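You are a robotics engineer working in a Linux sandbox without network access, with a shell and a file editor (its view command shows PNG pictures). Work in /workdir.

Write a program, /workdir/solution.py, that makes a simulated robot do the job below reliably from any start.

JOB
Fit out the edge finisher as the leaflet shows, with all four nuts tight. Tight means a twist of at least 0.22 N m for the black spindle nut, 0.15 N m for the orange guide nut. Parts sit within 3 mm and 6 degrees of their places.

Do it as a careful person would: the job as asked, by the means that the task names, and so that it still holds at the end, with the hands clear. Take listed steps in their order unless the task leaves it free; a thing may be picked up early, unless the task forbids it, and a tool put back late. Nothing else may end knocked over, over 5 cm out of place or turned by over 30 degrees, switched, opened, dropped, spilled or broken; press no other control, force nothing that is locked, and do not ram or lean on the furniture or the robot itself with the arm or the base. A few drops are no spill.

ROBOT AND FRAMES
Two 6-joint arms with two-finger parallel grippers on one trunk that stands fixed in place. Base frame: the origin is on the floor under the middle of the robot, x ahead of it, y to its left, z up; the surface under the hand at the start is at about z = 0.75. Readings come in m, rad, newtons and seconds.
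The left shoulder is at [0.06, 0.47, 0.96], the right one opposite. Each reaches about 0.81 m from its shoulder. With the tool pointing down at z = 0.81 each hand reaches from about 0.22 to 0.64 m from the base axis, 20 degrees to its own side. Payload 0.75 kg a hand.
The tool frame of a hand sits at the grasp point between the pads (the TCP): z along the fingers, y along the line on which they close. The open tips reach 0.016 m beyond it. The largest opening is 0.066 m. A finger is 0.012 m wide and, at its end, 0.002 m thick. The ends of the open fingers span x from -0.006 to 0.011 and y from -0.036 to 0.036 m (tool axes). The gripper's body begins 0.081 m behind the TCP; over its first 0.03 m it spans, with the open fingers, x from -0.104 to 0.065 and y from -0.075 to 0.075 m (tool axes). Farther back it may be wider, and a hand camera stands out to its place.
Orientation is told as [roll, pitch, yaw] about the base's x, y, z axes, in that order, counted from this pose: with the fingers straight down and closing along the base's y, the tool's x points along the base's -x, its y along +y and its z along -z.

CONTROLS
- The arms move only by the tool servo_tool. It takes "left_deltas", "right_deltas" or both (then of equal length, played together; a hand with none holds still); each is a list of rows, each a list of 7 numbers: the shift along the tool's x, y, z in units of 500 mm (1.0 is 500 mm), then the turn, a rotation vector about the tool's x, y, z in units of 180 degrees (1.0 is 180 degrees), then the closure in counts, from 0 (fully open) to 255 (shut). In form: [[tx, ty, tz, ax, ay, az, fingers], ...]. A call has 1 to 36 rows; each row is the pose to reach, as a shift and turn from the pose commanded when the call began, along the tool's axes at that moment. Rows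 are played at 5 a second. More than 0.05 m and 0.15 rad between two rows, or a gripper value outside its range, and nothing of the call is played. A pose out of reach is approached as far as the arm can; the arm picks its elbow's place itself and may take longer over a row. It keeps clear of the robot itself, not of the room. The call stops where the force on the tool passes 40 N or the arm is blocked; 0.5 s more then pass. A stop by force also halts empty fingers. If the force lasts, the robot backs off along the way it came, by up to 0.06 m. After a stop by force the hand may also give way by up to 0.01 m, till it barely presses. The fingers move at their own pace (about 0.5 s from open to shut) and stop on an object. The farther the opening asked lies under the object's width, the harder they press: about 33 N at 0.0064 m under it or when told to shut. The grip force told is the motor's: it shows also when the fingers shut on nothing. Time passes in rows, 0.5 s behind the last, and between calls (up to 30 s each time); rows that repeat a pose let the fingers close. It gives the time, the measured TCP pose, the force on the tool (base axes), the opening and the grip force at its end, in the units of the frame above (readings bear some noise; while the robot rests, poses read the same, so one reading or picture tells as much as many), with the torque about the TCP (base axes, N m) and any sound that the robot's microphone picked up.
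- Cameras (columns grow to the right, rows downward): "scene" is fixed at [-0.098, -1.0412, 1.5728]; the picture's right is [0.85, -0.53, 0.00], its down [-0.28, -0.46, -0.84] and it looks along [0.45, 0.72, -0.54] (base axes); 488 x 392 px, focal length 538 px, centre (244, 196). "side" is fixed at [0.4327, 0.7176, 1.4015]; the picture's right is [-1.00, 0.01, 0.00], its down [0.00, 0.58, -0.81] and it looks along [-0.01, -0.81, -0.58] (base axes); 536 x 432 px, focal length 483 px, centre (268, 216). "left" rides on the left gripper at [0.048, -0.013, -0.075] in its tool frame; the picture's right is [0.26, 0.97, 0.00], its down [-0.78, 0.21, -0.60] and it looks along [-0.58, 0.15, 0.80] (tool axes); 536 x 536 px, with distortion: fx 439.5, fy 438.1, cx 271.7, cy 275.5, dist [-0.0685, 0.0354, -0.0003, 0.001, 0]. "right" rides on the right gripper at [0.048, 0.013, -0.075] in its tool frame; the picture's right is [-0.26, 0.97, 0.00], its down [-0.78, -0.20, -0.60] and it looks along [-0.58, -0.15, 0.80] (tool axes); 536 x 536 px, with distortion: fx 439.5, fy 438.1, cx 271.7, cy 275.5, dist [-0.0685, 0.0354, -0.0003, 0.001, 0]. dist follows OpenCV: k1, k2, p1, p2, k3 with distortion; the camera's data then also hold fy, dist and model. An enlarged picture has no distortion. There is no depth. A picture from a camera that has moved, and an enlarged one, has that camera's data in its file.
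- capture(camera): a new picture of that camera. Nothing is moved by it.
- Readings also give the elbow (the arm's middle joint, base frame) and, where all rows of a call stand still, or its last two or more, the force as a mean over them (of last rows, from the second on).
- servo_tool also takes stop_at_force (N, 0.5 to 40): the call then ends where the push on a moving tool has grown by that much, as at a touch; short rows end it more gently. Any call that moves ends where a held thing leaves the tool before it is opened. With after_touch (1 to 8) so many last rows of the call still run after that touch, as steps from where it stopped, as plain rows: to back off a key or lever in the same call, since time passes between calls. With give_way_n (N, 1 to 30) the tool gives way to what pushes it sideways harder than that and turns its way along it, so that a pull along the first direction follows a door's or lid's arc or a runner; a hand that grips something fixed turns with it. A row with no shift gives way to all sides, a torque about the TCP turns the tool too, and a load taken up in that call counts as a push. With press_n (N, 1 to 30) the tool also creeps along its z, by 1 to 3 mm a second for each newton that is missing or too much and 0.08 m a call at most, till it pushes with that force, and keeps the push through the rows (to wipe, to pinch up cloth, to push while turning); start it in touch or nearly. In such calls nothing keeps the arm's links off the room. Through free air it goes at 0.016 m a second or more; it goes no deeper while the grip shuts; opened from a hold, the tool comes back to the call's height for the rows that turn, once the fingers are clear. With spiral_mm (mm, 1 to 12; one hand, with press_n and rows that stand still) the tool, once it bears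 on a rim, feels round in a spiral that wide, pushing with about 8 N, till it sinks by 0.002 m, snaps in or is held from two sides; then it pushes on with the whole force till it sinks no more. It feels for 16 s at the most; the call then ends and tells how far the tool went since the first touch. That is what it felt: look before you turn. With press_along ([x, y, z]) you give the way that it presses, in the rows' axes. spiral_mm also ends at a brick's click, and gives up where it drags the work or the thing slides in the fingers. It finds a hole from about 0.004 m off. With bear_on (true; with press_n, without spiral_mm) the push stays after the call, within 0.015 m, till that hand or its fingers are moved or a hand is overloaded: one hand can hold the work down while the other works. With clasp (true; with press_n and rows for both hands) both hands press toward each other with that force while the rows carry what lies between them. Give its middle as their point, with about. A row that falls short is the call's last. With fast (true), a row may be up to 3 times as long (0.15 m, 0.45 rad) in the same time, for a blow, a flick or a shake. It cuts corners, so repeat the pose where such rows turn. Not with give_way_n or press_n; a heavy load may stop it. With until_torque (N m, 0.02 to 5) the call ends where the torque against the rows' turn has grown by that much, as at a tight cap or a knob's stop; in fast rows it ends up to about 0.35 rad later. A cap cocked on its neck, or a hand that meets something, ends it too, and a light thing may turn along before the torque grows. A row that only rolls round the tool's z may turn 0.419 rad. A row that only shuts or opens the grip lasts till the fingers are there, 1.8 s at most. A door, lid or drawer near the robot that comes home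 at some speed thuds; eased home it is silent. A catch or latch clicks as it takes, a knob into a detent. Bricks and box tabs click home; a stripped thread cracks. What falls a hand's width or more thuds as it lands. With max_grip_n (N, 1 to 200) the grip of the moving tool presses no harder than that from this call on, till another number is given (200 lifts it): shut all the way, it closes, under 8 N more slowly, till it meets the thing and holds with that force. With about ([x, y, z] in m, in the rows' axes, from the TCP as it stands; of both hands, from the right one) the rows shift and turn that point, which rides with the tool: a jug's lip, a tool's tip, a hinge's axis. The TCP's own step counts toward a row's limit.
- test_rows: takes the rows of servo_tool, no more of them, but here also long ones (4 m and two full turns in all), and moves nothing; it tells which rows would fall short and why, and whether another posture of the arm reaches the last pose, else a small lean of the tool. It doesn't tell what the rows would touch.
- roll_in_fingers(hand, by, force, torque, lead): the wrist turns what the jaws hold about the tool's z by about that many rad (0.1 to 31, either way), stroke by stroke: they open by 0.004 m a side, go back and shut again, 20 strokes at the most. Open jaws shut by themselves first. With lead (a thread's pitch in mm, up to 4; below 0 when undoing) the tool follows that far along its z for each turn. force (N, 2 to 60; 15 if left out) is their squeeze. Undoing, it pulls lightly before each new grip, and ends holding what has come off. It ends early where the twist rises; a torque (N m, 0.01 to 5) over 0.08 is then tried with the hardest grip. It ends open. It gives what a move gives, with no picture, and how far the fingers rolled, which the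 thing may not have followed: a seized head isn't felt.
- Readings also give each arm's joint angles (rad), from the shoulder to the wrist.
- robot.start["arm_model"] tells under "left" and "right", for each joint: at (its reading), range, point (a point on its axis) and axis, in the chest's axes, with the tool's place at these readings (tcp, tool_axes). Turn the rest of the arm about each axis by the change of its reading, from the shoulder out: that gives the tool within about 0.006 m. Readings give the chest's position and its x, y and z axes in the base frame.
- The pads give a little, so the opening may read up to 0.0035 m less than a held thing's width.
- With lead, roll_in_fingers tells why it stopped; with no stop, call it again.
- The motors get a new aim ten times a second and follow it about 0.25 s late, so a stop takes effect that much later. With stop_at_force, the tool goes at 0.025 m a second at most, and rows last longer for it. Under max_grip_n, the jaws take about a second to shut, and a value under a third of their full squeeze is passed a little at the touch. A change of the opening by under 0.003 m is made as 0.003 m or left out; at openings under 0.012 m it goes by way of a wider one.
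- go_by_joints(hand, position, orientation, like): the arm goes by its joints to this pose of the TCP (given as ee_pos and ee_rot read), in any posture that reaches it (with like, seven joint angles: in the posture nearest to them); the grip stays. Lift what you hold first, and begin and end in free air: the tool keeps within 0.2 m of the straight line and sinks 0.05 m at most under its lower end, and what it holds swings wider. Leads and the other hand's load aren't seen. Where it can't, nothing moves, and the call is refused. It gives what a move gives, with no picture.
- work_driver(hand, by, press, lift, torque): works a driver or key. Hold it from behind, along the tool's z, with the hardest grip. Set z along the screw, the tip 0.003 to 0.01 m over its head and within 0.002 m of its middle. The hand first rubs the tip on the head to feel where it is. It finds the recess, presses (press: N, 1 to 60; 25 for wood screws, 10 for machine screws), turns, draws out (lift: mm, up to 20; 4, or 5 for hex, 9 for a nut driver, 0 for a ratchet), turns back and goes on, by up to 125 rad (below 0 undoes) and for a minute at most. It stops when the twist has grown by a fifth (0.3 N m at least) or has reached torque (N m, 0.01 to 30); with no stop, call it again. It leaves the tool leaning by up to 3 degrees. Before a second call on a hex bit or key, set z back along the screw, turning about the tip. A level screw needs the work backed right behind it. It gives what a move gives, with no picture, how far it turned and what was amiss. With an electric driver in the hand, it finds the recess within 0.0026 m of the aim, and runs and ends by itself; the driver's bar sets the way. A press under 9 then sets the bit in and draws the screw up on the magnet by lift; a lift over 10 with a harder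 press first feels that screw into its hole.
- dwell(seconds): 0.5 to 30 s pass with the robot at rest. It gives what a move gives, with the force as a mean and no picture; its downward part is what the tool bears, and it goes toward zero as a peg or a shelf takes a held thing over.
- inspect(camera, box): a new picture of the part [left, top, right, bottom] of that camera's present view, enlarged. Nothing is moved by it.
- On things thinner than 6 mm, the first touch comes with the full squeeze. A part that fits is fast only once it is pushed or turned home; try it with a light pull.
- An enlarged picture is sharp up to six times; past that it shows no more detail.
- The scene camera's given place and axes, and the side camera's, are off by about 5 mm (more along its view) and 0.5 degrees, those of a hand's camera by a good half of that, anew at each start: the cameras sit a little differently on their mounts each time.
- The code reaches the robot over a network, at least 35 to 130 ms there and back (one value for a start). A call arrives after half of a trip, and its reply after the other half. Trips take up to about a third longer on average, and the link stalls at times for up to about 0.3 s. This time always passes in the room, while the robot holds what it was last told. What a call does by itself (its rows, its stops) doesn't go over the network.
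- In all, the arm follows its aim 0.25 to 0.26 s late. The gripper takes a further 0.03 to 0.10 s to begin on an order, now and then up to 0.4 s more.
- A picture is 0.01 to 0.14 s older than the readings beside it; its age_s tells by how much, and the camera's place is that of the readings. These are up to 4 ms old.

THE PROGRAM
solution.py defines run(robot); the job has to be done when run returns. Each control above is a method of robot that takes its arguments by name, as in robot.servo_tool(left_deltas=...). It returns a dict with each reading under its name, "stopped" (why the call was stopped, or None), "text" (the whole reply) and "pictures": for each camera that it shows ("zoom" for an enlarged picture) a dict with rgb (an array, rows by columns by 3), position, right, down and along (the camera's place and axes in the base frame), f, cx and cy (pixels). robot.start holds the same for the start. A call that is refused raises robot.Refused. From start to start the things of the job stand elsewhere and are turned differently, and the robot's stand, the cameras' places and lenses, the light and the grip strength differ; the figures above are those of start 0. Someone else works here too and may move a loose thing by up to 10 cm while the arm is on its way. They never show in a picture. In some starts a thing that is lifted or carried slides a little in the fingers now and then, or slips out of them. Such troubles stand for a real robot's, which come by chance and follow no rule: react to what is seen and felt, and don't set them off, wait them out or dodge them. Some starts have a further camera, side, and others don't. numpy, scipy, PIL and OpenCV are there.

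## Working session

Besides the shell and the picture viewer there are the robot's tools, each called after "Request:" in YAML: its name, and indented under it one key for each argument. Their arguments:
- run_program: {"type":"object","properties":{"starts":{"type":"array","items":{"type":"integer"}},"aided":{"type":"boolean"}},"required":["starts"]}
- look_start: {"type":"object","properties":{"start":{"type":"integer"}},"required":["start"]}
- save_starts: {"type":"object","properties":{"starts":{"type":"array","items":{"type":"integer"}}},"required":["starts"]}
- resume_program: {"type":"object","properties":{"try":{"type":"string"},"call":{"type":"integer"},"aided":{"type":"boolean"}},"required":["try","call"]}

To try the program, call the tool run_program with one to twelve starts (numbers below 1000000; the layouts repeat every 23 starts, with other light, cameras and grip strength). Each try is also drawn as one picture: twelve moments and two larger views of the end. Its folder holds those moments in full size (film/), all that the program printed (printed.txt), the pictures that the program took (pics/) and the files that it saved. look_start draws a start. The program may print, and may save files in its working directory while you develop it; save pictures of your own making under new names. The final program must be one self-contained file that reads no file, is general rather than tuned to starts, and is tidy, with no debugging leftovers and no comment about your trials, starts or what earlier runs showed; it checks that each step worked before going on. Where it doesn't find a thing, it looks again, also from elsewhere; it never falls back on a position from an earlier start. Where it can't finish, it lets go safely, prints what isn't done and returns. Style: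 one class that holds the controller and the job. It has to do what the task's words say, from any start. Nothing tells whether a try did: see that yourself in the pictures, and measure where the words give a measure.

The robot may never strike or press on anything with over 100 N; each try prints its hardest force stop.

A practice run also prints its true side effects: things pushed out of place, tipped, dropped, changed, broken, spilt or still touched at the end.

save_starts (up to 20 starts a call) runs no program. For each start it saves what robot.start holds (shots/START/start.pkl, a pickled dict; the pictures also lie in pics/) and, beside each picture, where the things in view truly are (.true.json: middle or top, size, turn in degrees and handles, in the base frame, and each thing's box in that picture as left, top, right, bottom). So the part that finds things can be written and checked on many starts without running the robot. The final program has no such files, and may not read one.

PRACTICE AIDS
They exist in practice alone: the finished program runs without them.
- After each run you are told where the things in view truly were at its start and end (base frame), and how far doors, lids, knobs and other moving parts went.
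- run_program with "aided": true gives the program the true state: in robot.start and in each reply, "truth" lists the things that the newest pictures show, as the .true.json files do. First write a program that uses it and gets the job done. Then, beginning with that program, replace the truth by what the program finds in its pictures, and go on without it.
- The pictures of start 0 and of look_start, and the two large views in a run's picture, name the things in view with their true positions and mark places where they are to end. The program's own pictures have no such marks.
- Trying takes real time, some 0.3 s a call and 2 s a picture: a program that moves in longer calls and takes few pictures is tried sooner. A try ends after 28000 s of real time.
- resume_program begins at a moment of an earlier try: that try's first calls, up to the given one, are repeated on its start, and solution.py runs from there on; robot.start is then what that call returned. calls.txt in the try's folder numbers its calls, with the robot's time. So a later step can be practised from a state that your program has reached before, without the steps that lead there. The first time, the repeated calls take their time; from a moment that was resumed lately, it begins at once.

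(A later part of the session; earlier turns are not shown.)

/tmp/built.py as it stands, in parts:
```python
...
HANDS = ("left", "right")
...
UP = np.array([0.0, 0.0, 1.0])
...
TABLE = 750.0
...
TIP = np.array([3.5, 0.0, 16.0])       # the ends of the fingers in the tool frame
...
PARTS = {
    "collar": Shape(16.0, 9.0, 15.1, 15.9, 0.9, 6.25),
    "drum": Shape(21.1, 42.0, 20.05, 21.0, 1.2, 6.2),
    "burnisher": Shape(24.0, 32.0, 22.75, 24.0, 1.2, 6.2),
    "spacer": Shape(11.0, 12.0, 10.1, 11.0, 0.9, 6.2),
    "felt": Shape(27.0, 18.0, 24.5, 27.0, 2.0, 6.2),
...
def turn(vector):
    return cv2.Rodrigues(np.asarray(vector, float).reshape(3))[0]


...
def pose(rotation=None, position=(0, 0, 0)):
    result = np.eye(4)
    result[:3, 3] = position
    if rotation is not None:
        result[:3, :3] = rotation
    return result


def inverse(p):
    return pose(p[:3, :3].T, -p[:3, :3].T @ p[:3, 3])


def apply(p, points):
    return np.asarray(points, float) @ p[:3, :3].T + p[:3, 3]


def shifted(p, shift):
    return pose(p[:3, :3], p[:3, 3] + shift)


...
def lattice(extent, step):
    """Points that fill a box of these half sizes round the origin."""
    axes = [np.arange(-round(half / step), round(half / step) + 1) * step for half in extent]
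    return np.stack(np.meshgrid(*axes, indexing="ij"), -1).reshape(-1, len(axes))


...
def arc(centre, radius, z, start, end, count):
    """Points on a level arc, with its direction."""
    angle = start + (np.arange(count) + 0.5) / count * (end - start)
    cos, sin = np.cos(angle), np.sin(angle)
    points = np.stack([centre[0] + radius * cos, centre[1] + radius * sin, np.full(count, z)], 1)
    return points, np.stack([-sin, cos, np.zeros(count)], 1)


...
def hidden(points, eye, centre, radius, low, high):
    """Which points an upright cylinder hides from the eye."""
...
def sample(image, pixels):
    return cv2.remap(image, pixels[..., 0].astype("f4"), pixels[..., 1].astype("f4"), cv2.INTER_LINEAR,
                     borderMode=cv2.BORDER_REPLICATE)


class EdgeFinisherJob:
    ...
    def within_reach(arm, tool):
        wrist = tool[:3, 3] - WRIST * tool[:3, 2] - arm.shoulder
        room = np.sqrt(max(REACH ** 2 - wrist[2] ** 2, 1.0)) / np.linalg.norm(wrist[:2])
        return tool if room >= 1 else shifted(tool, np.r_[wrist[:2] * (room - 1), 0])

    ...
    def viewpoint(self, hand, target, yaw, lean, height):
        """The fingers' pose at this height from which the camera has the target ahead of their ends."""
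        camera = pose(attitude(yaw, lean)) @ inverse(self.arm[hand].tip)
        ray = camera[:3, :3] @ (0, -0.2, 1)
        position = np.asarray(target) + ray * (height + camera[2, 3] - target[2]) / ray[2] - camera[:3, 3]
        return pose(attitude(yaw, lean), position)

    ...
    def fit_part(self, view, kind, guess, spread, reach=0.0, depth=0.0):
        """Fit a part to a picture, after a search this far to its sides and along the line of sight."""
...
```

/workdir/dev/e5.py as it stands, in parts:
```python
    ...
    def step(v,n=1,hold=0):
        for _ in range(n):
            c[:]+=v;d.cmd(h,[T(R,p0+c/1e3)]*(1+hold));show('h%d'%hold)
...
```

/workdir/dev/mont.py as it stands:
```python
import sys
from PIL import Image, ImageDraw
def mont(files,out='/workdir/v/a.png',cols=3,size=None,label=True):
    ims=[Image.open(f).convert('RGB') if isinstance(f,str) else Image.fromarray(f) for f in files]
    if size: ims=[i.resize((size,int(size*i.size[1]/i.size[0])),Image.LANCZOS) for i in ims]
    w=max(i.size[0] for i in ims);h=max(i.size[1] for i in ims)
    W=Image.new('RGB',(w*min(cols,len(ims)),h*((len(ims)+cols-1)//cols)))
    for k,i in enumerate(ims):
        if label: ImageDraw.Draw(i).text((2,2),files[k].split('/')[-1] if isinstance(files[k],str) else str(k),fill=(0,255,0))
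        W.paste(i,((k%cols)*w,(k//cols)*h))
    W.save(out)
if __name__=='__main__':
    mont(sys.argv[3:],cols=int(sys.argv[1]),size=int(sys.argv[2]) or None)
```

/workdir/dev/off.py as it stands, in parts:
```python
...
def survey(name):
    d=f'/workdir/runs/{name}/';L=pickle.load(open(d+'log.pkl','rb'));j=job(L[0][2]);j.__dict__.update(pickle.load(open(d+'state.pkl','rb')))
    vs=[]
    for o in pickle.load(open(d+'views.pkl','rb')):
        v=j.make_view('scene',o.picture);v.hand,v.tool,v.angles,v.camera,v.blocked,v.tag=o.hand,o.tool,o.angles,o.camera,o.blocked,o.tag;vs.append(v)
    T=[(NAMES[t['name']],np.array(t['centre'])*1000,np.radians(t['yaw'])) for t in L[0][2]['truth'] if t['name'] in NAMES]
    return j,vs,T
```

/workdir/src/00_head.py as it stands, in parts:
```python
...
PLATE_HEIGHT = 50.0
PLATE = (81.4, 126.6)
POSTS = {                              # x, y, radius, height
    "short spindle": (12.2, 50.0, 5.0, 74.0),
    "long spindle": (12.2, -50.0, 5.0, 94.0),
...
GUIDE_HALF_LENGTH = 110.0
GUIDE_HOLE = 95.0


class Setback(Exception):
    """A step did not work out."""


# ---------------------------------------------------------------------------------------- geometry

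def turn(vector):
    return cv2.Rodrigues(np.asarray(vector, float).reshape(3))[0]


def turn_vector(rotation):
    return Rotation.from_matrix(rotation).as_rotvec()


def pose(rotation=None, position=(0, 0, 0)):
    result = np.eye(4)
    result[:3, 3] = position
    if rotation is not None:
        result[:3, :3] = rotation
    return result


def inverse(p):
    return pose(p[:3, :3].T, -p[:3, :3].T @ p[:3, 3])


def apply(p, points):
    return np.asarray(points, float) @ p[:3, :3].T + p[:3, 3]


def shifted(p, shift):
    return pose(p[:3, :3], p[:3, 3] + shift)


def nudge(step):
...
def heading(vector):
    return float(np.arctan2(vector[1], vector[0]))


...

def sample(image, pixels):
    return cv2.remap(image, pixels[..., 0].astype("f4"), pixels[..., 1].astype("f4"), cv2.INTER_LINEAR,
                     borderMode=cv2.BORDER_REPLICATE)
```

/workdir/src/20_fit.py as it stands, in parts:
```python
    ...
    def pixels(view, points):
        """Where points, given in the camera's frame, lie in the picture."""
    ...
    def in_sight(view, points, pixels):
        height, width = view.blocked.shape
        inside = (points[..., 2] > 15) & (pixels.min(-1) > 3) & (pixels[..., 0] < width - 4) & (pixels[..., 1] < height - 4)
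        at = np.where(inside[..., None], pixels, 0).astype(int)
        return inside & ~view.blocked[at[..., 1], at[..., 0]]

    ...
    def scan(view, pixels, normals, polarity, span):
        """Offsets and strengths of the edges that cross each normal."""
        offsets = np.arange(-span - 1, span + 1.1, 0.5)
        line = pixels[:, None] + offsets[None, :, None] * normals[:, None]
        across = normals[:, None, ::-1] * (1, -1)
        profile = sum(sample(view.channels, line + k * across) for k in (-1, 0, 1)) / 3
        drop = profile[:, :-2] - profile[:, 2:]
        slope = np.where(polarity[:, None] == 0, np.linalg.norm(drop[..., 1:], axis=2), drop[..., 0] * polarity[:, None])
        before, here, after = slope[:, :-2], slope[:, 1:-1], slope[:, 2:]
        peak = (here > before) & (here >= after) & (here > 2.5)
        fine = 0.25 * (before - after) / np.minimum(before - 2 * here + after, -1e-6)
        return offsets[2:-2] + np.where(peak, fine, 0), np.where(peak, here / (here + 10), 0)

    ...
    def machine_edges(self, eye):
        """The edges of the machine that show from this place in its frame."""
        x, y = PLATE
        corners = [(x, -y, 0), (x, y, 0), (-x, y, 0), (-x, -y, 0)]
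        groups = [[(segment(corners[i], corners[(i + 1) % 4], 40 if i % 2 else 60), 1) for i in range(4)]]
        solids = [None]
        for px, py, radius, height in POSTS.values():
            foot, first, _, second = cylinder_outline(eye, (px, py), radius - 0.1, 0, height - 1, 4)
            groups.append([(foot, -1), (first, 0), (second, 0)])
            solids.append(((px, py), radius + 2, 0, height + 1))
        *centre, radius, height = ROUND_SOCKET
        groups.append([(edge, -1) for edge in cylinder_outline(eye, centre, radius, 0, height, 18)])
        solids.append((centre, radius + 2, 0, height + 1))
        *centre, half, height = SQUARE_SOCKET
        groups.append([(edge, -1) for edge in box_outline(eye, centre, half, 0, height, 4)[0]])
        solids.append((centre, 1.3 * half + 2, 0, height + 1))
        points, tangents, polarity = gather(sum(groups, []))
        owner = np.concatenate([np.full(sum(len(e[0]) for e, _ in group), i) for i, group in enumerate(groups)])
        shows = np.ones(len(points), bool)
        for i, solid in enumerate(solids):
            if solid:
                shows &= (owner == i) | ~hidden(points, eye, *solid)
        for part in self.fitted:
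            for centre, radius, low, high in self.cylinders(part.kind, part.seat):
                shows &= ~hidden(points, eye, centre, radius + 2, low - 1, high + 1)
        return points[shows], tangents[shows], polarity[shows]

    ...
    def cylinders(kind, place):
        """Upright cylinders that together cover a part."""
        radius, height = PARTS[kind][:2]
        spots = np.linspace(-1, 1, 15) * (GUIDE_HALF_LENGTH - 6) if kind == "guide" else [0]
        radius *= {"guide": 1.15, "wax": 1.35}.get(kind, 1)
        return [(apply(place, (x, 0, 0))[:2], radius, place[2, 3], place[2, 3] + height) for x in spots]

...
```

View /workdir/v/a.png

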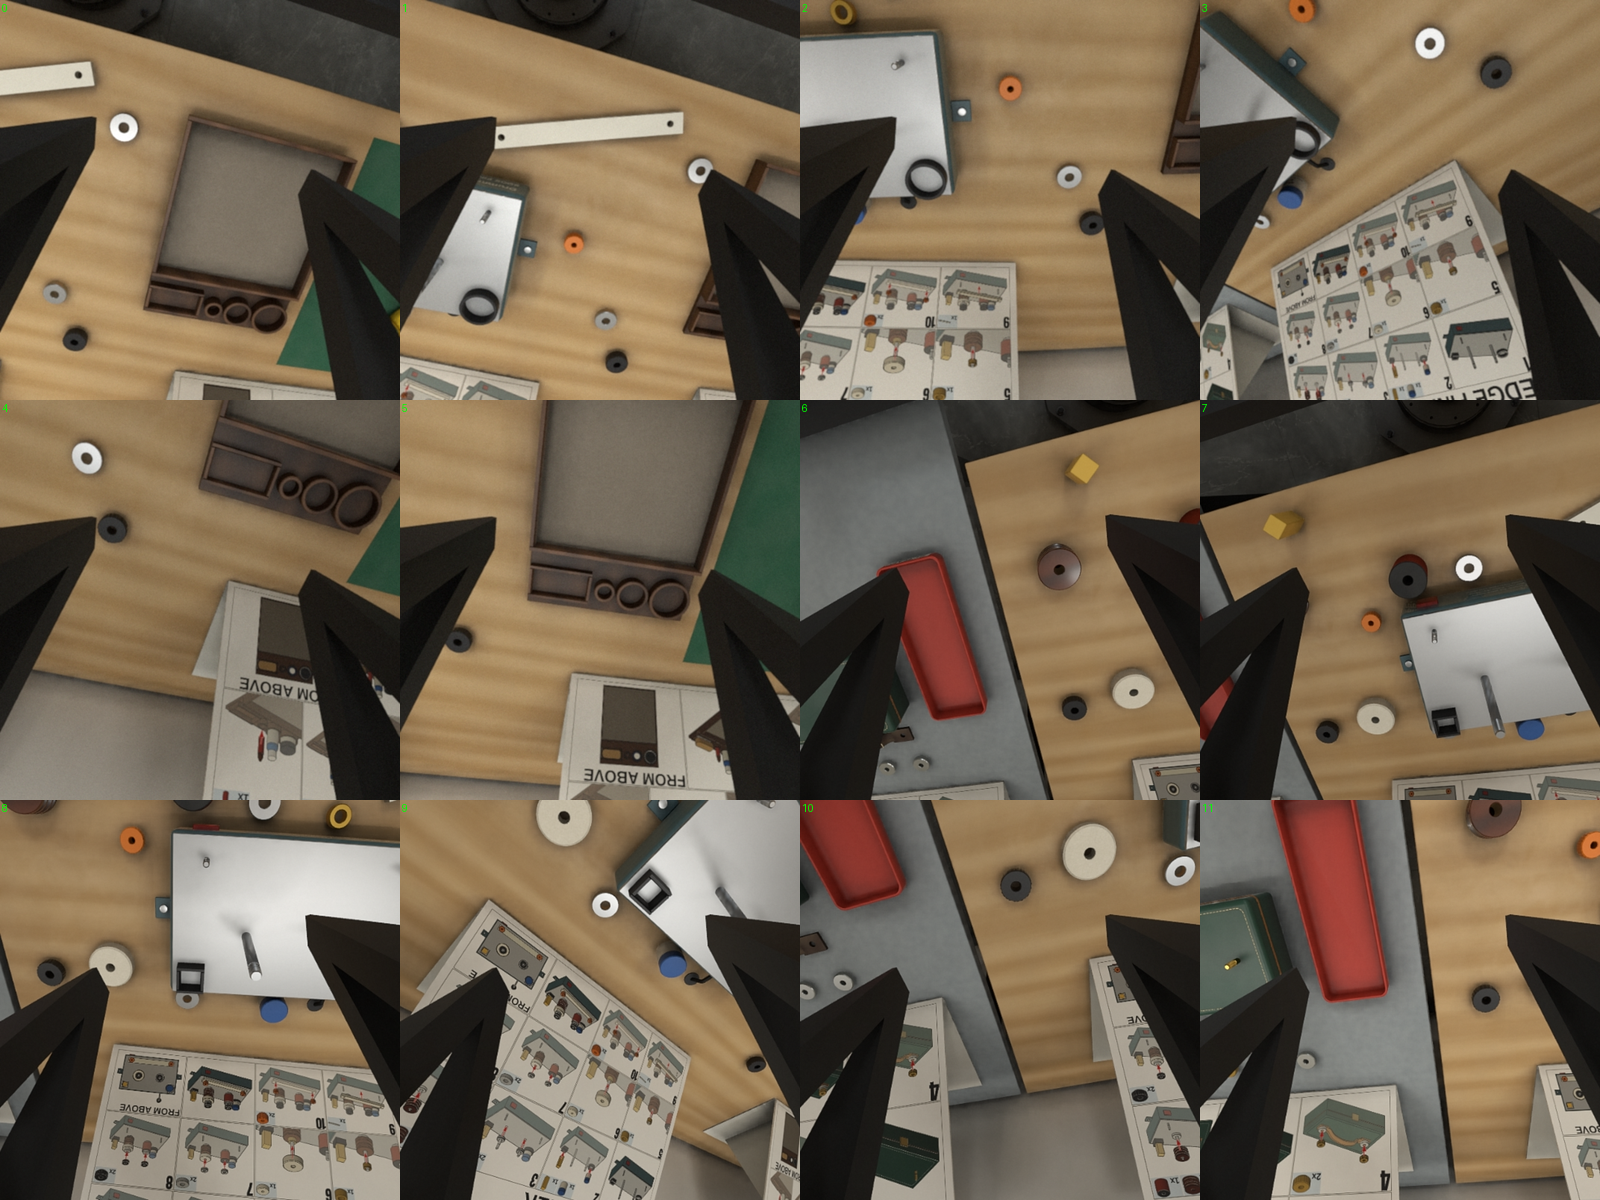

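```bash
cd /workdir && sed -i 's|return offsets\[2:-2\] + np.where(peak, fine, 0), np.where(peak, here / (here + 10), 0)|return offsets[2:-2] + np.where(peak, fine, 0), np.where(peak, here / (np.abs(here) + 10), 0)|' src/20_fit.py && cat > dev/d1.py <<'E'
exec(open('/workdir/dev/off.py').read())
import os
out={}
for name in sys.argv[1:]:
    if not os.path.exists(f'/workdir/runs/{name}/views.pkl'): continue
    j,vs,T=survey(name);m=j.machine[:3,3]
    mt=np.array([445+50*round((m[0]-445)/50),10+50*round((m[1]-10)/50)]);off=np.r_[m[:2]-mt,0]
    res=[]
    for kind,c,yaw in T:
        p=pose(turn(UP*yaw),np.r_[c[:2],TABLE]+off);fs=[]
        for v in vs:
            g=inverse(v.camera)@p;s=apply(g,[UP*PARTS[kind].height]);
            if not j.in_sight(v,s,j.pixels(v,s))[0] or g[2,3]>480: continue
            f=j.fit_part(v,kind,g,[10,10,.05,.001,.001,.03 if kind in('wax','guide') else .001],10)
            if f.share>.5: fs.append((f.share,v.camera@f.pose))
        if not fs: print(name,kind,'none');res.append((kind,p));continue
        pts=np.array([f[1][:3,3] for f in fs]);med=np.median(pts,0);k=np.linalg.norm(pts-med,axis=1).argmin()
        res.append((kind,pose(fs[k][1][:3,:3],med)))
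        d=np.linalg.norm(pts-med,axis=1)
        if np.linalg.norm(med-p[:3,3])>7 or np.median(d)>1 or len(fs)<2: print(name,kind,len(fs),med-p[:3,3],'spread',np.median(d).round(2),'share',np.median([f[0] for f in fs]).round(2))
    pickle.dump(res,open(f'/workdir/runs/{name}/true.pkl','wb'))
    r=np.array([p[:2,3]-m[:2] for k,p in res]);print(name,'range',r.min(0),r.max(0))
E
(python3 dev/d1.py 026_start{0,1,2,3,4} > /tmp/o1 2>&1 &  python3 dev/d1.py 026_start{5,6,8,9,10,11} > /tmp/o2 2>&1; wait); cat /tmp/o1 /tmp/o2
```

```text
026_start0 burnisher 16 [-1.39  2.46 -0.  ] spread 1.03 share 0.78
026_start0 spacer 3 [ 1.63 -0.81  0.  ] spread 1.41 share 0.86
026_start0 felt 5 [ 1.86  0.8  -0.  ] spread 1.01 share 0.73
026_start0 collar 7 [ 1.51  1.49 -0.01] spread 1.43 share 0.85
026_start0 wax 8 [-0.49  3.07 -0.  ] spread 1.33 share 0.86
026_start0 jar 6 [-4.37  1.51  0.  ] spread 1.58 share 0.75
026_start0 orange nut 3 [-2.97 -1.55  0.01] spread 1.11 share 0.76
026_start0 range [-175.53 -299.29] [142.61 348.6 ]
026_start1 collar 10 [ 0.39 -2.7  -0.  ] spread 1.39 share 0.85
026_start1 felt 17 [-2.05 -0.7  -0.  ] spread 1.09 share 0.62
026_start1 guide 8 [-1.5   1.57 -0.  ] spread 1.03 share 0.87
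026_start1 jar 20 [-0.25 -2.31  0.  ] spread 1.07 share 0.73
026_start1 black nut 1 [1.56 2.24 0.01] spread 0.0 share 0.78
026_start1 orange nut 5 [3.1  1.31 0.  ] spread 1.44 share 0.85
026_start1 orange nut 7 [-2.7   1.79  0.  ] spread 1.06 share 0.81
026_start1 range [-212.44 -272.19] [139.63 336.31]
026_start2 collar 8 [-1.8  -0.29 -0.  ] spread 1.42 share 0.84
026_start2 burnisher 1 [-0.79 -0.99 -0.01] spread 0.0 share 0.81
026_start2 collar 1 [-0.41 -0.61 -0.01] spread 0.0 share 0.86
026_start2 black nut 9 [-1.97 -0.85  0.  ] spread 1.2 share 0.85
026_start2 black nut 5 [-1.88 -0.18  0.  ] spread 1.4 share 0.84
026_start2 range [-226.22 -325.61] [164.93 335.22]
026_start3 collar 13 [-1.33 -0.54 -0.01] spread 1.23 share 0.81
026_start3 collar 4 [-1.2  -0.68 -0.  ] spread 1.05 share 0.86
026_start3 collar 8 [-0.88  0.43 -0.  ] spread 1.12 share 0.85
026_start3 guide 1 [-0.46 -0.45 -0.02] spread 0.0 share 0.73
026_start3 jar 2 [-1.29 -1.45  0.01] spread 1.02 share 0.69
026_start3 orange nut 5 [-1.36 -0.87  0.  ] spread 1.33 share 0.82
026_start3 range [-218.46 -278.83] [154.64 291.92]
026_start4 drum 6 [-4.36 -0.24  0.01] spread 1.72 share 0.78
026_start4 wax 5 [ 0.93  1.34 -0.  ] spread 1.09 share 0.86
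026_start4 range [-225.85 -326.76] [253.24 347.41]
026_start5 drum 3 [-3.87  0.45  0.01] spread 1.33 share 0.8
026_start5 felt 6 [ 0.62 -0.38 -0.  ] spread 1.07 share 0.67
026_start5 wax 7 [-0.11  0.48 -0.  ] spread 1.06 share 0.83
026_start5 orange nut 5 [-2.49 -0.56  0.  ] spread 1.29 share 0.81
026_start5 range [-201.23 -302.1 ] [159.13 339.57]
026_start6 collar 5 [-0.71 -0.35 -0.01] spread 1.87 share 0.87
026_start6 collar 1 [-1.89  0.95 -0.01] spread 0.0 share 0.85
026_start6 jar 8 [ 0.1  -0.33  0.  ] spread 1.0 share 0.72
026_start6 orange nut 3 [0.14 0.66 0.  ] spread 1.81 share 0.74
026_start6 orange nut 3 [0.04 2.02 0.  ] spread 1.31 share 0.81
026_start6 range [-198.43 -286.05] [129.21 348.65]
026_start8 collar 1 [ 0.29  0.81 -0.01] spread 0.0 share 0.87
026_start8 jar 3 [-1.01 -1.06  0.  ] spread 1.84 share 0.75
026_start8 black nut 11 [-0.79 -2.1   0.  ] spread 2.03 share 0.83
026_start8 black nut 6 [-2.47 -1.1   0.  ] spread 1.3 share 0.86
026_start8 orange nut 10 [-1.72 -0.73  0.  ] spread 1.17 share 0.76
026_start8 range [-228.79 -274.52] [165.99 322.49]
026_start9 collar 8 [-1.83  0.13 -0.  ] spread 1.29 share 0.84
026_start9 burnisher 5 [-1.83 -0.37 -0.  ] spread 1.31 share 0.81
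026_start9 felt 1 [-2.06 -0.15 -0.01] spread 0.0 share 0.59
026_start9 jar 8 [-1.99 -0.7   0.  ] spread 1.93 share 0.75
026_start9 black nut 5 [-1.12 -0.75  0.  ] spread 1.19 share 0.85
026_start9 orange nut 3 [-2.87 -0.7   0.  ] spread 1.1 share 0.8
026_start9 range [-219.01 -303.37] [213.13 322.25]
026_start10 collar 7 [ 0.17 -1.17 -0.01] spread 1.55 share 0.83
026_start10 jar 17 [-2.52 -0.82  0.  ] spread 1.11 share 0.7
026_start10 black nut 6 [-0.6  -0.37 -0.  ] spread 1.78 share 0.81
026_start10 orange nut 11 [ 0.46 -0.98  0.  ] spread 1.1 share 0.79
026_start10 black nut 6 [-4.15 -0.64  0.  ] spread 1.46 share 0.84
026_start10 range [-214.19 -287.64] [156.4  323.04]
026_start11 collar 10 [-2.23 -1.31 -0.  ] spread 1.15 share 0.84
026_start11 drum 1 [-1.09 -0.72  0.02] spread 0.0 share 0.76
026_start11 orange nut 16 [-2.32 -0.28  0.  ] spread 1.07 share 0.83
026_start11 range [-201.91 -299.76] [137.68 274.29]
```

```bash
cd /workdir && cat > dev/d2.py <<'E'
exec(open('/workdir/dev/off.py').read())
import os,collections
def feat(j,v):
    g=lattice((200,300,0),10);g=g[(np.abs(g[:,0])>100)|(np.abs(g[:,1])>150)];g=g[g[:,0]<150]
    s=apply(inverse(v.camera)@j.machine,g-UP*50);px=j.pixels(v,s);ok=j.in_sight(v,s,px)&~hidden(g-UP*50,(inverse(j.machine)@v.camera)[:3,3],(0,0),1,0,1)
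    lg=np.log(cv2.GaussianBlur(v.rgb,(0,0),.8)+8);F=np.dstack([lg.mean(2),lg[...,0]-lg[...,1],lg[...,1]-lg[...,2]])
    if ok.sum()<30: return None,None
    w=sample(F,px[ok][None])[0];w=w[(w[:,1]+w[:,2])>.35]
    if len(w)<20: return None,None
    w=np.median(w,0);return F-w,w
D=collections.defaultdict(list);W=[]
for d in sorted(glob.glob('/workdir/runs/*/true.pkl')):
    name=d.split('/')[-2];j,vs,_=survey(name);T=pickle.load(open(d,'rb'))
    for v in vs:
        F,w=feat(j,v)
        if F is None: continue
        W.append(w)
        for kind,p in T:
            sh=PARTS[kind];g=inverse(v.camera)@p;s=apply(g,[UP*sh.height])
            if not j.in_sight(v,s,j.pixels(v,s))[0] or g[2,3]>480: continue
            f=j.fit_part(v,kind,g,[2,2,.05,.001,.001,.001],0)
            if f.share<.55: continue
            r=(sh.face+sh.mouth)/2 if kind!='guide' else 5
            s=apply(f.pose,arc((0,0),r,sh.height,0,6.28,16)[0]);px=j.pixels(v,s)
            if j.in_sight(v,s,px).all(): D[kind].append(np.median(sample(F,px[None])[0],0))
            s=apply(f.pose,arc((0,0),sh.radius+25,0,0,6.28,6)[0]);px=j.pixels(v,s)
            D['table']+=list(sample(F,px[None])[0][j.in_sight(v,s,px)])
pickle.dump((dict(D),W),open('/tmp/col.pkl','wb'))
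print('wood',np.percentile(W,[0,5,50,95,100],axis=0).T)
for k,x in D.items():
    x=np.array(x);print('%-11s %4d'%(k,len(x)),*[np.percentile(x[:,i],[1,10,50,90,99]) for i in range(3)])
im=np.full((700,1400,3),255,'u1');cols=dict(zip(D,[(0,0,0),(200,200,200),(255,0,0),(0,160,0),(0,0,255),(200,160,0),(0,200,200),(200,0,200),(255,120,0),(120,60,0),(120,120,255)]))
for n,k in enumerate(sorted(D,key=lambda k:k!='table')):
    for b,u,w in D[k]:
        cv2.circle(im,(int(350+u*300),int(300-w*300)),2,cols[k],-1);cv2.circle(im,(int(1050+(u+w)*180),int(250-b*250)),2,cols[k],-1)
    cv2.putText(im,k,(10,20+20*n),0,.6,cols[k],2)
cv2.imwrite('v/a.png',im[...,::-1])
E
python3 dev/d2.py
```

```text
wood [[4.59 4.74 4.89 5.04 5.25]
 [0.14 0.15 0.2  0.26 0.29]
 [0.23 0.27 0.32 0.37 0.39]]
collar       253 [-0.32 -0.05  0.25  0.6   0.7 ] [-0.22 -0.2  -0.18 -0.16 -0.15] [-0.34 -0.32 -0.3  -0.27 -0.25]
table       5536 [-1.33 -0.41 -0.01  0.16  0.52] [-0.34 -0.18 -0.    0.02  0.08] [-0.35 -0.3  -0.01  0.03  0.34]
guide         58 [0.3  0.35 0.41 0.48 0.52] [-0.19 -0.17 -0.16 -0.16 -0.15] [-0.26 -0.25 -0.24 -0.23 -0.22]
drum          42 [-0.87 -0.84 -0.77 -0.69 -0.62] [-0.19 -0.18 -0.17 -0.16 -0.16] [-0.31 -0.3  -0.29 -0.28 -0.27]
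burnisher     54 [-0.91 -0.77 -0.6  -0.25 -0.12] [-0.06 -0.03  0.14  0.21  0.29] [-0.28 -0.26 -0.18 -0.12 -0.07]
felt          65 [0.3  0.34 0.42 0.46 0.51] [-0.17 -0.16 -0.15 -0.14 -0.13] [-0.24 -0.23 -0.22 -0.2  -0.19]
spacer        71 [-0.6  -0.46 -0.2   0.26  0.54] [-0.25 -0.01  0.03  0.05  0.06] [-0.21  0.33  0.4   0.43  0.44]
wax           88 [0.   0.05 0.11 0.18 0.26] [-0.05 -0.    0.01  0.02  0.02] [0.27 0.34 0.4  0.44 0.45]
black nut    101 [-0.99 -0.87 -0.72 -0.55 -0.39] [-0.19 -0.18 -0.17 -0.16 -0.15] [-0.32 -0.32 -0.3  -0.29 -0.27]
orange nut   126 [-0.4  -0.27 -0.2  -0.06  0.02] [0.04 0.3  0.36 0.39 0.4 ] [-0.1   0.21  0.45  0.6   0.75]
jar           67 [-0.35 -0.33 -0.28 -0.15 -0.1 ] [-0.61 -0.58 -0.54 -0.42 -0.4 ] [-0.78 -0.75 -0.72 -0.64 -0.63]
```

View /workdir/v/a.png

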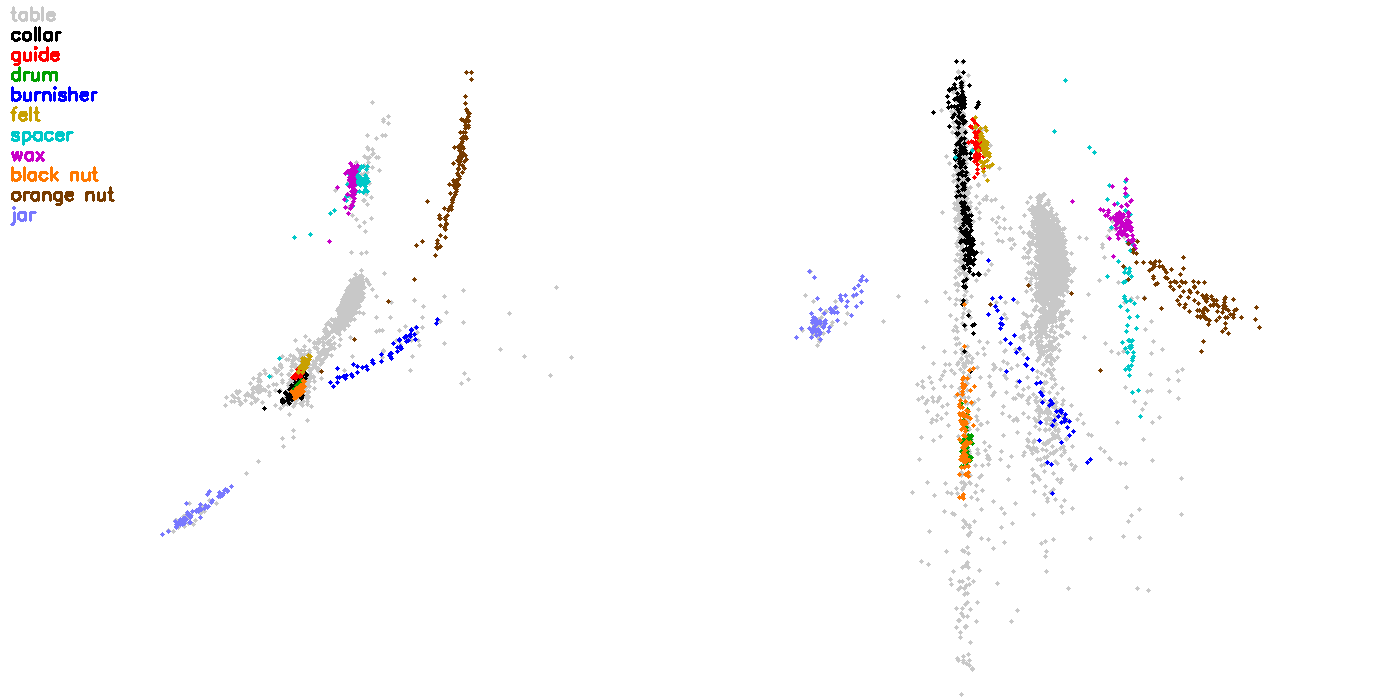

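```bash
cd /workdir && python3 - <<'E'
s=open('src/00_head.py').read()
s=s.replace('''GUIDE_HOLE = 95.0

''','''GUIDE_HOLE = 95.0

# Colours, counted from that of the table's wood: ranges of log brightness, log red / green, log green / blue.
WOOD = ((-0.9, 0.35), (-0.05, 0.05), (-0.09, 0.09))
DARK = ((-1.3, -0.4), (-0.22, -0.13), (-0.35, -0.24))
CREAM = ((0.15, 0.7), (-0.2, -0.11), (-0.28, -0.17))
YELLOW = ((-0.7, 0.6), (-0.1, 0.1), (0.2, 0.6))
TINTS = {
    "collar": ((-0.3, 1.0), (-0.24, -0.13), (-0.37, -0.24)),
    "drum": DARK,
    "burnisher": ((-1.1, -0.1), (-0.08, 0.35), (-0.3, -0.09)),
    "spacer": YELLOW,
    "felt": CREAM,
    "black nut": DARK,
    "orange nut": ((-0.6, 0.2), (0.2, 0.5), (0.1, 0.9)),
    "jar": ((-0.7, 0.2), (-0.8, -0.33), (-1.0, -0.52)),
    "wax": YELLOW,
    "guide": CREAM,
}

# The job: each part with its place in the machine's frame, in the leaflet's order.
Step = namedtuple("Step", "kind site seat")
STEPS = [
    Step("jar", "round socket", 0.0), Step("wax", "square socket", 0.0),
    Step("collar", "short spindle", 0.0), Step("collar", "long spindle", 0.0),
    Step("drum", "short spindle", 9.0), Step("burnisher", "long spindle", 9.0),
    Step("spacer", "long spindle", 41.0),
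    Step("felt", "long spindle", 53.0),
    Step("collar", "short spindle", 51.0), Step("collar", "long spindle", 71.0),
    Step("black nut", "short spindle", 60.0), Step("black nut", "long spindle", 80.0),
    Step("guide", "studs", 0.0),
    Step("orange nut", "left stud", 12.0), Step("orange nut", "right stud", 12.0),
]

MAP = (380, 480)                       # half the size of the maps of the table, which lie in the machine's frame

''')
s=s.replace('''PLATE = (81.4, 126.6)
''','''PLATE = (81.4, 126.6)
BODY = (85.0, 130.0)
''')
s=s.replace('''def sample(image, pixels):''','''def behind_machine(points, eye):
    """Which points the machine's body hides from the eye."""
    rays = eye - points
    rays[np.abs(rays) < 1e-6] = 1e-6
    low, high = ((corner - points) / rays for corner in ((-BODY[0], -BODY[1], -PLATE_HEIGHT), (*BODY, 0)))
    return np.maximum(np.minimum(low, high).max(-1), 0) < np.maximum(low, high).min(-1)


def agreement(tints, ranges):
    """How well colours lie within these ranges, from 0 to 1."""
    low, high = np.transpose(ranges).astype("f4")
    excess = np.maximum(low - tints, tints - high) / np.float32([0.15, 0.04, 0.05])
    return np.clip(1 - excess.max(-1), 0, 1)


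def sample(image, pixels):''')
open('src/00_head.py','w').write(s)
s=open('src/20_fit.py').read()
s=s.replace('part.seat','part.place')
open('src/20_fit.py','w').write(s)
E
cat > src/35_survey.py <<'E'

    # ---------------------------------------------------------------------------------------- survey

    def tints(self, view):
        """The picture's colours counted from that of the table's wood, or None if too little of it shows."""
        logs = np.log(cv2.GaussianBlur(view.rgb, (0, 0), 0.8) + 8)
        tints = np.dstack([logs.mean(2), logs[..., 0] - logs[..., 1], logs[..., 1] - logs[..., 2]])
        colours, shows = self.overhead(view, tints, lattice((200, 340, 0), 10)[None] - (50, 0, PLATE_HEIGHT))
        if shows.sum() < 60:
            return None
        warmth = colours[shows][:, 1:].sum(1)
        return tints - np.median(colours[shows][np.abs(warmth - np.percentile(warmth, 75)) < 0.15], 0)

    def overhead(self, view, image, points):
        """What an image holds at points of the machine's frame, and which of them show well."""
        relative = inverse(view.camera) @ self.machine
        seen, eye = apply(relative, points), inverse(relative)[:3, 3]
        pixels = self.pixels(view, seen)
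        steep = eye[2] - points[..., 2] > 0.6 * np.linalg.norm(seen, axis=-1)
        return sample(image, pixels), self.in_sight(view, seen, pixels) & steep & ~behind_machine(points, eye)

    @staticmethod
    def stencil(kind, yaw, cell):
        """Masks of a part's top and of a band round it."""
        shape = PARTS[kind]
        half = (shape.face + (GUIDE_HALF_LENGTH - shape.radius) * (kind == "guide"), shape.face)
        count = round((half[0] + 15) / cell)
        points = np.abs(lattice((count * cell, count * cell, 0), cell) @ turn(UP * yaw))[:, :2]
        spot = np.linalg.norm(points, axis=1)
        margin = (points - half).max(1) if kind in ("wax", "guide") else spot - shape.face
        top = (margin < -0.5) & ((spot > shape.mouth + 0.5) | (not shape.mouth) | (kind == "guide"))
        return [mask.reshape(2 * count + 1, -1).astype("f4") for mask in (top, (margin > 3) & (margin < 8))]

    def candidates(self, kind, cells, agreed, seen, count):
        """The places where the colours seen from above look most like this part's top."""
        cell = cells[1, 0, 0] - cells[0, 0, 0]
        yaws = np.radians({"guide": np.arange(0, 180, 4), "wax": np.arange(0, 90, 15)}.get(kind, [0]))
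        scores = []
        for yaw in yaws:
            top, band = self.stencil(kind, yaw, cell)
            inside, around = (cv2.filter2D(agreed, -1, mask) / np.maximum(cv2.filter2D(seen, -1, mask), 0.6 * mask.sum())
                              for mask in (top, band))
            scores.append(inside - around)
        which, scores = np.argmax(scores, 0), np.max(scores, 0)
        for _ in range(count):
            at = np.unravel_index(scores.argmax(), scores.shape)
            if scores[at] > 0.2:
                yield scores[at], pose(turn(UP * yaws[which[at]]), cells[at])
            scores[np.linalg.norm(cells - cells[at], axis=2) < 1.5 * PARTS[kind].radius] = 0

    def confirm(self, kind, place, views):
        """Fit a part's edges in the pictures that show it best. Tells how well they fit, and its place."""
        shape = PARTS[kind]
        rim = apply(place, arc((0, 0), shape.face, shape.height, 0, 2 * np.pi, 12)[0])[None]
        ranked = sorted(((self.overhead(view, view.rgb, rim)[1].mean(), view) for view in views), key=lambda pair: (
            -pair[0], np.linalg.norm((inverse(pair[1].camera) @ self.machine @ place)[:3, 3])))
        spread = [4, 4, 0.05, 0.001, 0.001, {"wax": 0.2, "guide": 0.05}.get(kind, 0.001)]
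        found = []
        for view in [view for shows, view in ranked[:4] if shows > 0.5]:
            fit = self.fit_part(view, kind, inverse(view.camera) @ self.machine @ place, spread, 5)
            found.append((fit.share, inverse(self.machine) @ view.camera @ fit.pose))
        best = sorted(found, key=lambda pair: -pair[0])[:2]
        if not best:
            return 0.0, place
        middle = np.mean([p[:2, 3] for _, p in best], 0)
        return np.mean([share for share, _ in best]), pose(turn(UP * heading(best[0][1][:, 0])), [*middle, place[2, 3]])

    def take_stock(self, views):
        """Find the parts that are not yet fitted, and where the table is bare."""
        cells = lattice((*MAP, 0), 2.0).reshape(MAP[0] + 1, MAP[1] + 1, 3).astype("f4")
        on_plate = (np.abs(cells[..., :2]) < BODY).all(2)
        cells[..., 2] = np.where(on_plate, 0, -PLATE_HEIGHT)
        pictures = [(view, tints) for view in views if (tints := self.tints(view)) is not None]
        layers = [self.overhead(view, agreement(tints, WOOD), cells) for view, tints in pictures]
        self.bare = sum(wood * shows for wood, shows in layers) > 0.7
        wanted = [step.kind for step in STEPS[len(self.fitted):]]
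        found = []
        for kind in sorted(set(wanted)):
            layers = [self.overhead(view, agreement(tints, TINTS[kind]), cells + UP * PARTS[kind].height)
                      for view, tints in pictures]
            seen = sum(shows.astype("f4") for _, shows in layers)
            agreed = sum(agrees * shows for agrees, shows in layers) / np.maximum(seen, 1)
            for likeness, place in self.candidates(kind, cells, agreed, np.minimum(seen, 1), wanted.count(kind) + 4):
                share, place = self.confirm(kind, place, views)
                found.append(SimpleNamespace(kind=kind, place=place, likeness=likeness, share=share, score=likeness + 2 * share))
        self.found = found
        self.loose = []
        for part in sorted(found, key=lambda part: -part.score):
            apart = all(self.gap(part, other) > -4 for other in self.loose + self.fitted)
            if part.kind in wanted and part.share > 0.4 and part.score > 1.4 and apart:
                self.loose.append(part)
                wanted.remove(part.kind)
        return wanted

    def gap(self, part, other):
        """How far apart two parts are, seen from above."""
        return min(np.linalg.norm(a[0] - b[0]) - a[1] - b[1]
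                   for a in self.cylinders(part.kind, part.place) for b in self.cylinders(other.kind, other.place))
E
cat > dev/d3.py <<'E'
exec(open('/workdir/dev/off.py').read())
import os
for name in sys.argv[1:]:
    if not os.path.exists(f'/workdir/runs/{name}/views.pkl'): continue
    j,vs,_=survey(name);T=[(k,inverse(j.machine)@p) for k,p in pickle.load(open(f'/workdir/runs/{name}/true.pkl','rb'))]
    t=time.time();miss=j.take_stock([v for v in vs if v.tag=='survey']);t=time.time()-t
    def err(p): return min(np.linalg.norm(q[:2,3]-p.place[:2,3]) for k,q in T if k==p.kind)
    print(name,'%.1fs'%t,'missing',miss,'worst',[(p.kind,round(float(p.likeness),2),round(float(p.share),2)) for p in sorted(j.loose,key=lambda p:p.score)[:2]],'err',[(p.kind,round(float(err(p)),1)) for p in j.loose if err(p)>2.5])
    print('      false',[(p.kind,p.place[:3,3].round().tolist(),round(float(p.likeness),2),round(float(p.share),2)) for p in sorted(j.found,key=lambda p:-p.score) if err(p)>6 and p.score>1.1][:4])
    cv2.imwrite(f'/tmp/bare_{name}.png',j.bare.astype('u1')*255)
E
(python3 dev/d3.py 026_start{0,1,2,3,4} > /tmp/o1 2>&1 &  python3 dev/d3.py 026_start{5,6,8,9,10,11} > /tmp/o2 2>&1; wait); cat /tmp/o1 /tmp/o2; python3 dev/mont.py 4 400 /tmp/bare_*.png
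```

```text
026_start0 29.1s missing [] worst [('drum', 1.0, 0.72), ('felt', 0.95, 0.75)] err []
      false [('guide', [-180.0, -40.0, -50.0], 0.83, 0.68), ('guide', [-172.0, -5.0, -50.0], 0.83, 0.67), ('guide', [-184.0, -58.0, -50.0], 0.75, 0.59), ('guide', [-167.0, 17.0, -50.0], 0.74, 0.58)]
026_start1 32.1s missing [] worst [('collar', 0.84, 0.5), ('felt', 0.98, 0.72)] err [('collar', 3.2), ('collar', 108.3)]
      false [('guide', [-121.0, -115.0, -50.0], 0.86, 0.68), ('guide', [-124.0, -85.0, -50.0], 0.87, 0.67), ('guide', [-119.0, -135.0, -50.0], 0.78, 0.59), ('guide', [-126.0, -66.0, -50.0], 0.78, 0.59)]
026_start2 33.1s missing [] worst [('burnisher', 0.76, 0.81), ('jar', 0.99, 0.71)] err []
      false [('guide', [-138.0, -14.0, -50.0], 0.84, 0.62), ('collar', [56.0, 105.0, 0.0], 0.81, 0.51), ('guide', [-141.0, -32.0, -50.0], 0.71, 0.52), ('wax', [144.0, -287.0, -50.0], 0.46, 0.49)]
026_start3 24.9s missing ['burnisher'] worst [('jar', 0.99, 0.65), ('guide', 0.92, 0.72)] err [('collar', 2.5)]
      false [('guide', [-217.0, 80.0, -50.0], 0.83, 0.55), ('guide', [-221.0, 51.0, -50.0], 0.84, 0.55), ('guide', [-224.0, 32.0, -50.0], 0.82, 0.52), ('guide', [-227.0, 8.0, -50.0], 0.82, 0.5)]
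026_start4 30.5s missing [] worst [('jar', 0.98, 0.7), ('felt', 0.97, 0.74)] err []
      false [('guide', [-189.0, -129.0, -50.0], 0.87, 0.69), ('guide', [-188.0, -158.0, -50.0], 0.88, 0.67), ('guide', [-190.0, -106.0, -50.0], 0.79, 0.59), ('guide', [-188.0, -175.0, -50.0], 0.78, 0.54)]
026_start5 33.3s missing [] worst [('guide', 0.93, 0.64), ('jar', 0.99, 0.65)] err []
      false [('guide', [-121.0, 20.0, -50.0], 0.82, 0.52), ('collar', [56.0, 102.0, 0.0], 0.83, 0.47), ('guide', [-127.0, -6.0, -50.0], 0.82, 0.46), ('guide', [-114.0, 49.0, -50.0], 0.73, 0.49)]
026_start6 30.1s missing [] worst [('orange nut', 1.0, 0.65), ('felt', 0.96, 0.68)] err []
      false [('guide', [-142.0, 111.0, -50.0], 0.87, 0.68), ('guide', [-147.0, 144.0, -50.0], 0.87, 0.64), ('guide', [-139.0, 91.0, -50.0], 0.76, 0.62), ('guide', [-151.0, 164.0, -50.0], 0.77, 0.53)]
026_start8 34.1s missing ['wax'] worst [('spacer', 0.48, 0.86), ('felt', 0.99, 0.72)] err []
      false [('guide', [-227.0, -59.0, -50.0], 0.78, 0.73), ('guide', [-229.0, -91.0, -50.0], 0.79, 0.71), ('guide', [-230.0, -109.0, -50.0], 0.73, 0.65), ('guide', [-226.0, -42.0, -50.0], 0.71, 0.65)]
026_start9 29.8s missing ['guide'] worst [('felt', 0.97, 0.59), ('burnisher', 0.7, 0.82)] err []
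      false [('collar', [56.0, 105.0, 0.0], 0.8, 0.5), ('guide', [-115.0, 94.0, -50.0], 0.7, 0.43), ('spacer', [-219.0, -179.0, -50.0], 0.66, 0.35), ('collar', [-118.0, 150.0, -50.0], 0.61, 0.35)]
026_start10 30.3s missing [] worst [('jar', 0.87, 0.77), ('burnisher', 0.8, 0.81)] err []
      false [('guide', [-162.0, 165.0, -50.0], 0.93, 0.76), ('guide', [-155.0, 145.0, -50.0], 0.9, 0.74), ('guide', [-148.0, 127.0, -50.0], 0.85, 0.72), ('guide', [-172.0, 195.0, -50.0], 0.87, 0.64)]
026_start11 24.7s missing [] worst [('wax', 0.71, 0.66), ('felt', 0.99, 0.63)] err []
      false [('guide', [-203.0, 86.0, -50.0], 0.82, 0.66), ('guide', [-200.0, 119.0, -50.0], 0.82, 0.64), ('guide', [-199.0, 135.0, -50.0], 0.75, 0.57), ('guide', [-204.0, 65.0, -50.0], 0.74, 0.54)]
```

View /workdir/v/a.png

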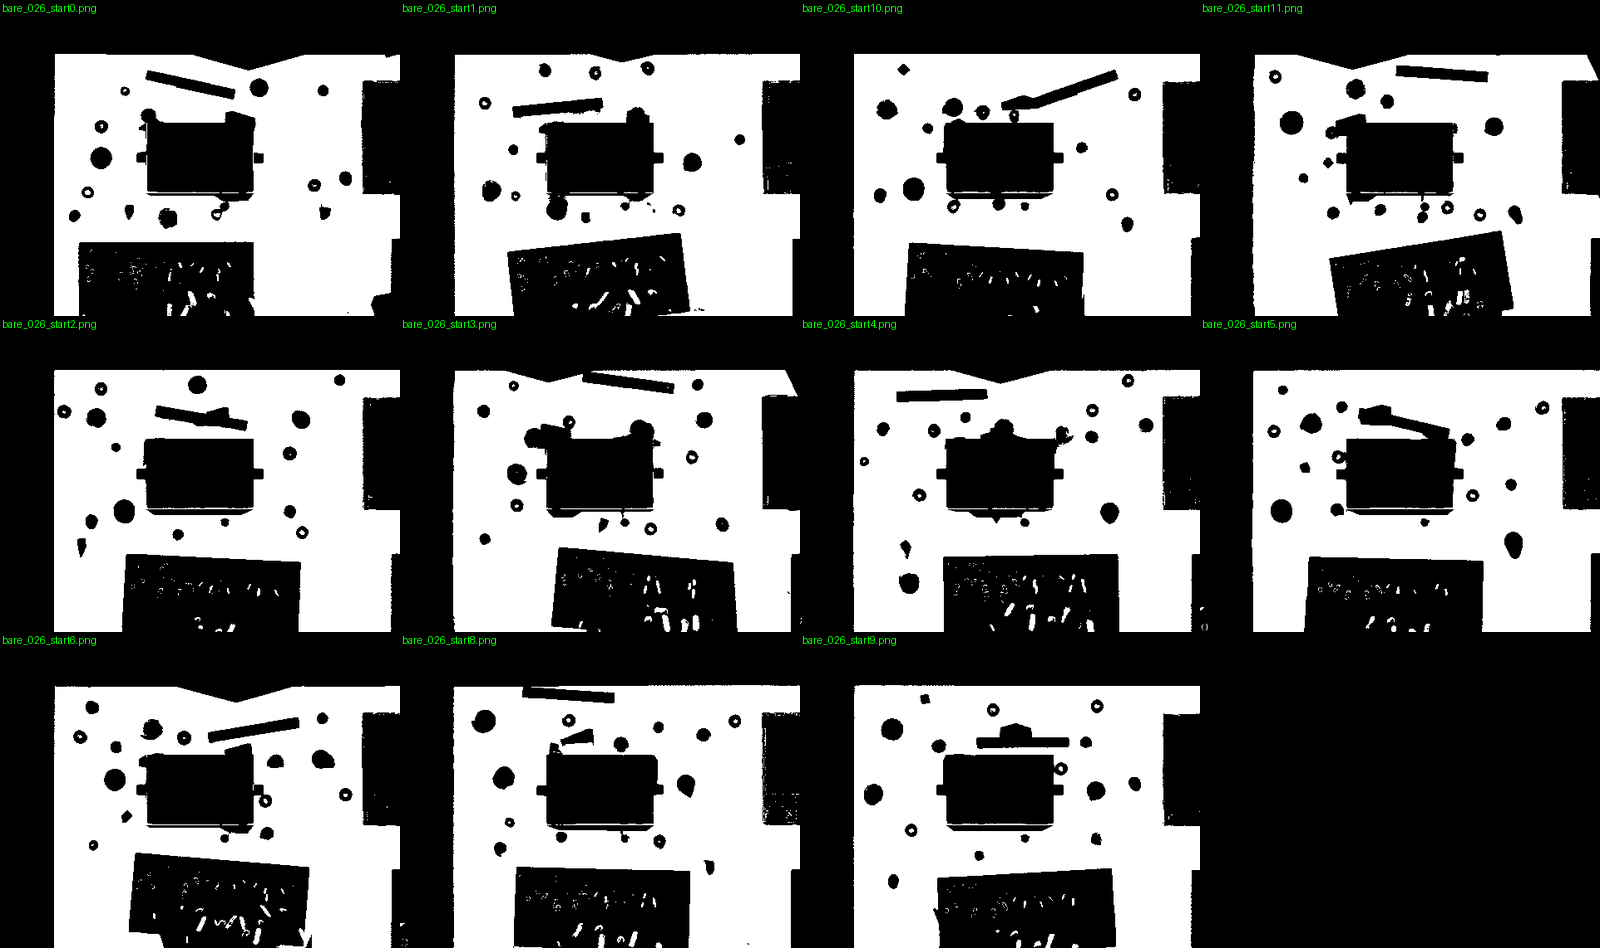

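```bash
cd /workdir && cat > dev/cover.py <<'E'
exec(open('/workdir/dev/off.py').read())
import itertools
j,vs,_=survey('026_start4')
for a in j.arm.values(): a.errors[:]=0
V={h:[v for v in vs if v.hand==h][0] for h in HANDS}
g=lattice((270,370,0),12)+(10,10,-38);g=g[((np.abs(g[:,0])>98)|(np.abs(g[:,1])>143))&((g[:,0]<175)|(g[:,1]<-150)|(g[:,1]>200))]
Ms=[pose(None,(x,y,800)) for x in (445,495) for y in (-90,10,110)]
wt=np.concatenate([np.where((np.abs(g[:,0])<135)&(np.abs(g[:,1])<170),3,1)*(g[:,0]+M[0,3]>205) for M in Ms])
def cover(c):
    tx,ty,yaw,lean=c;out=[]
    for M in Ms:
        j.machine=M;n=0
        for h in HANDS:
            a=j.arm[h];s=a.side;tip=j.viewpoint(h,apply(M,(tx,s*ty,-50)),s*yaw,lean,1035)
            tool=j.within_reach(a,tip@pose(None,-TIP));tip=tool@pose(None,TIP)
            hull=apply(tip,[(x,y,z) for x in (-108,62) for y in (-75,75) for z in (-97,-235)])
            if hull[:,0].min()<145: tip=shifted(tip,(145-hull[:,0].min(),0,0))
            v=V[h];v.camera=tip@inverse(a.tip)
            ok=j.overhead(v,v.rgb,g[None])[1][0]
            for d in ((14,0,0),(-14,0,0),(0,14,0),(0,-14,0)): ok&=j.overhead(v,v.rgb,(g+d)[None])[1][0]|((np.abs((g+d)[:,:2])<(110,150)).all(1))
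            n=n+ok
        out.append(n)
    return np.concatenate(out)
C=list(itertools.product((-170,-90,0,90,170),(0,70,150,270),(-1.5,-1,-.5,0,.4),(-.3,0)))
K=np.array([cover(c) for c in C])
val=lambda n:(wt*np.array([0,10,14,15.5,16])[np.minimum(n,4)]).sum(-1)
for N in (5,6,7):
    sel=[]
    for it in range(N+14):
        if len(sel)==N: sel.pop(0)
        base=K[sel].sum(0) if sel else 0*K[0];sel.append(int(val(base+K).argmax()))
    n=K[sel].sum(0);print(N,[C[i] for i in sel],[(round(float(((n<=k)*(wt>0)).sum()/(wt>0).sum()),4)) for k in (0,1,2)])
    G=np.tile(g,(6,1));print(G[(n==0)&(wt>0)][::3,:2].astype(int).tolist()[:12])
E
python3 dev/cover.py
```

```text
5 [(-170, 270, -1.5, -0.3), (-90, 150, 0, -0.3), (-90, 150, 0.4, -0.3), (90, 270, -1.5, -0.3), (-90, 270, 0, -0.3)] [0.0, 0.0069, 0.0879]
[]
6 [(0, 270, -1.5, -0.3), (-90, 270, 0, -0.3), (-170, 270, -1.5, -0.3), (170, 270, -1.5, 0), (-90, 150, 0, -0.3), (-170, 270, 0, -0.3)] [0.0, 0.0037, 0.051]
[]
7 [(-90, 150, 0, -0.3), (-170, 70, -1.5, -0.3), (0, 270, -1, -0.3), (-90, 270, 0, -0.3), (-170, 270, -1.5, -0.3), (170, 270, -1.5, 0), (-90, 270, 0.4, -0.3)] [0.0, 0.0002, 0.0118]
[]
```

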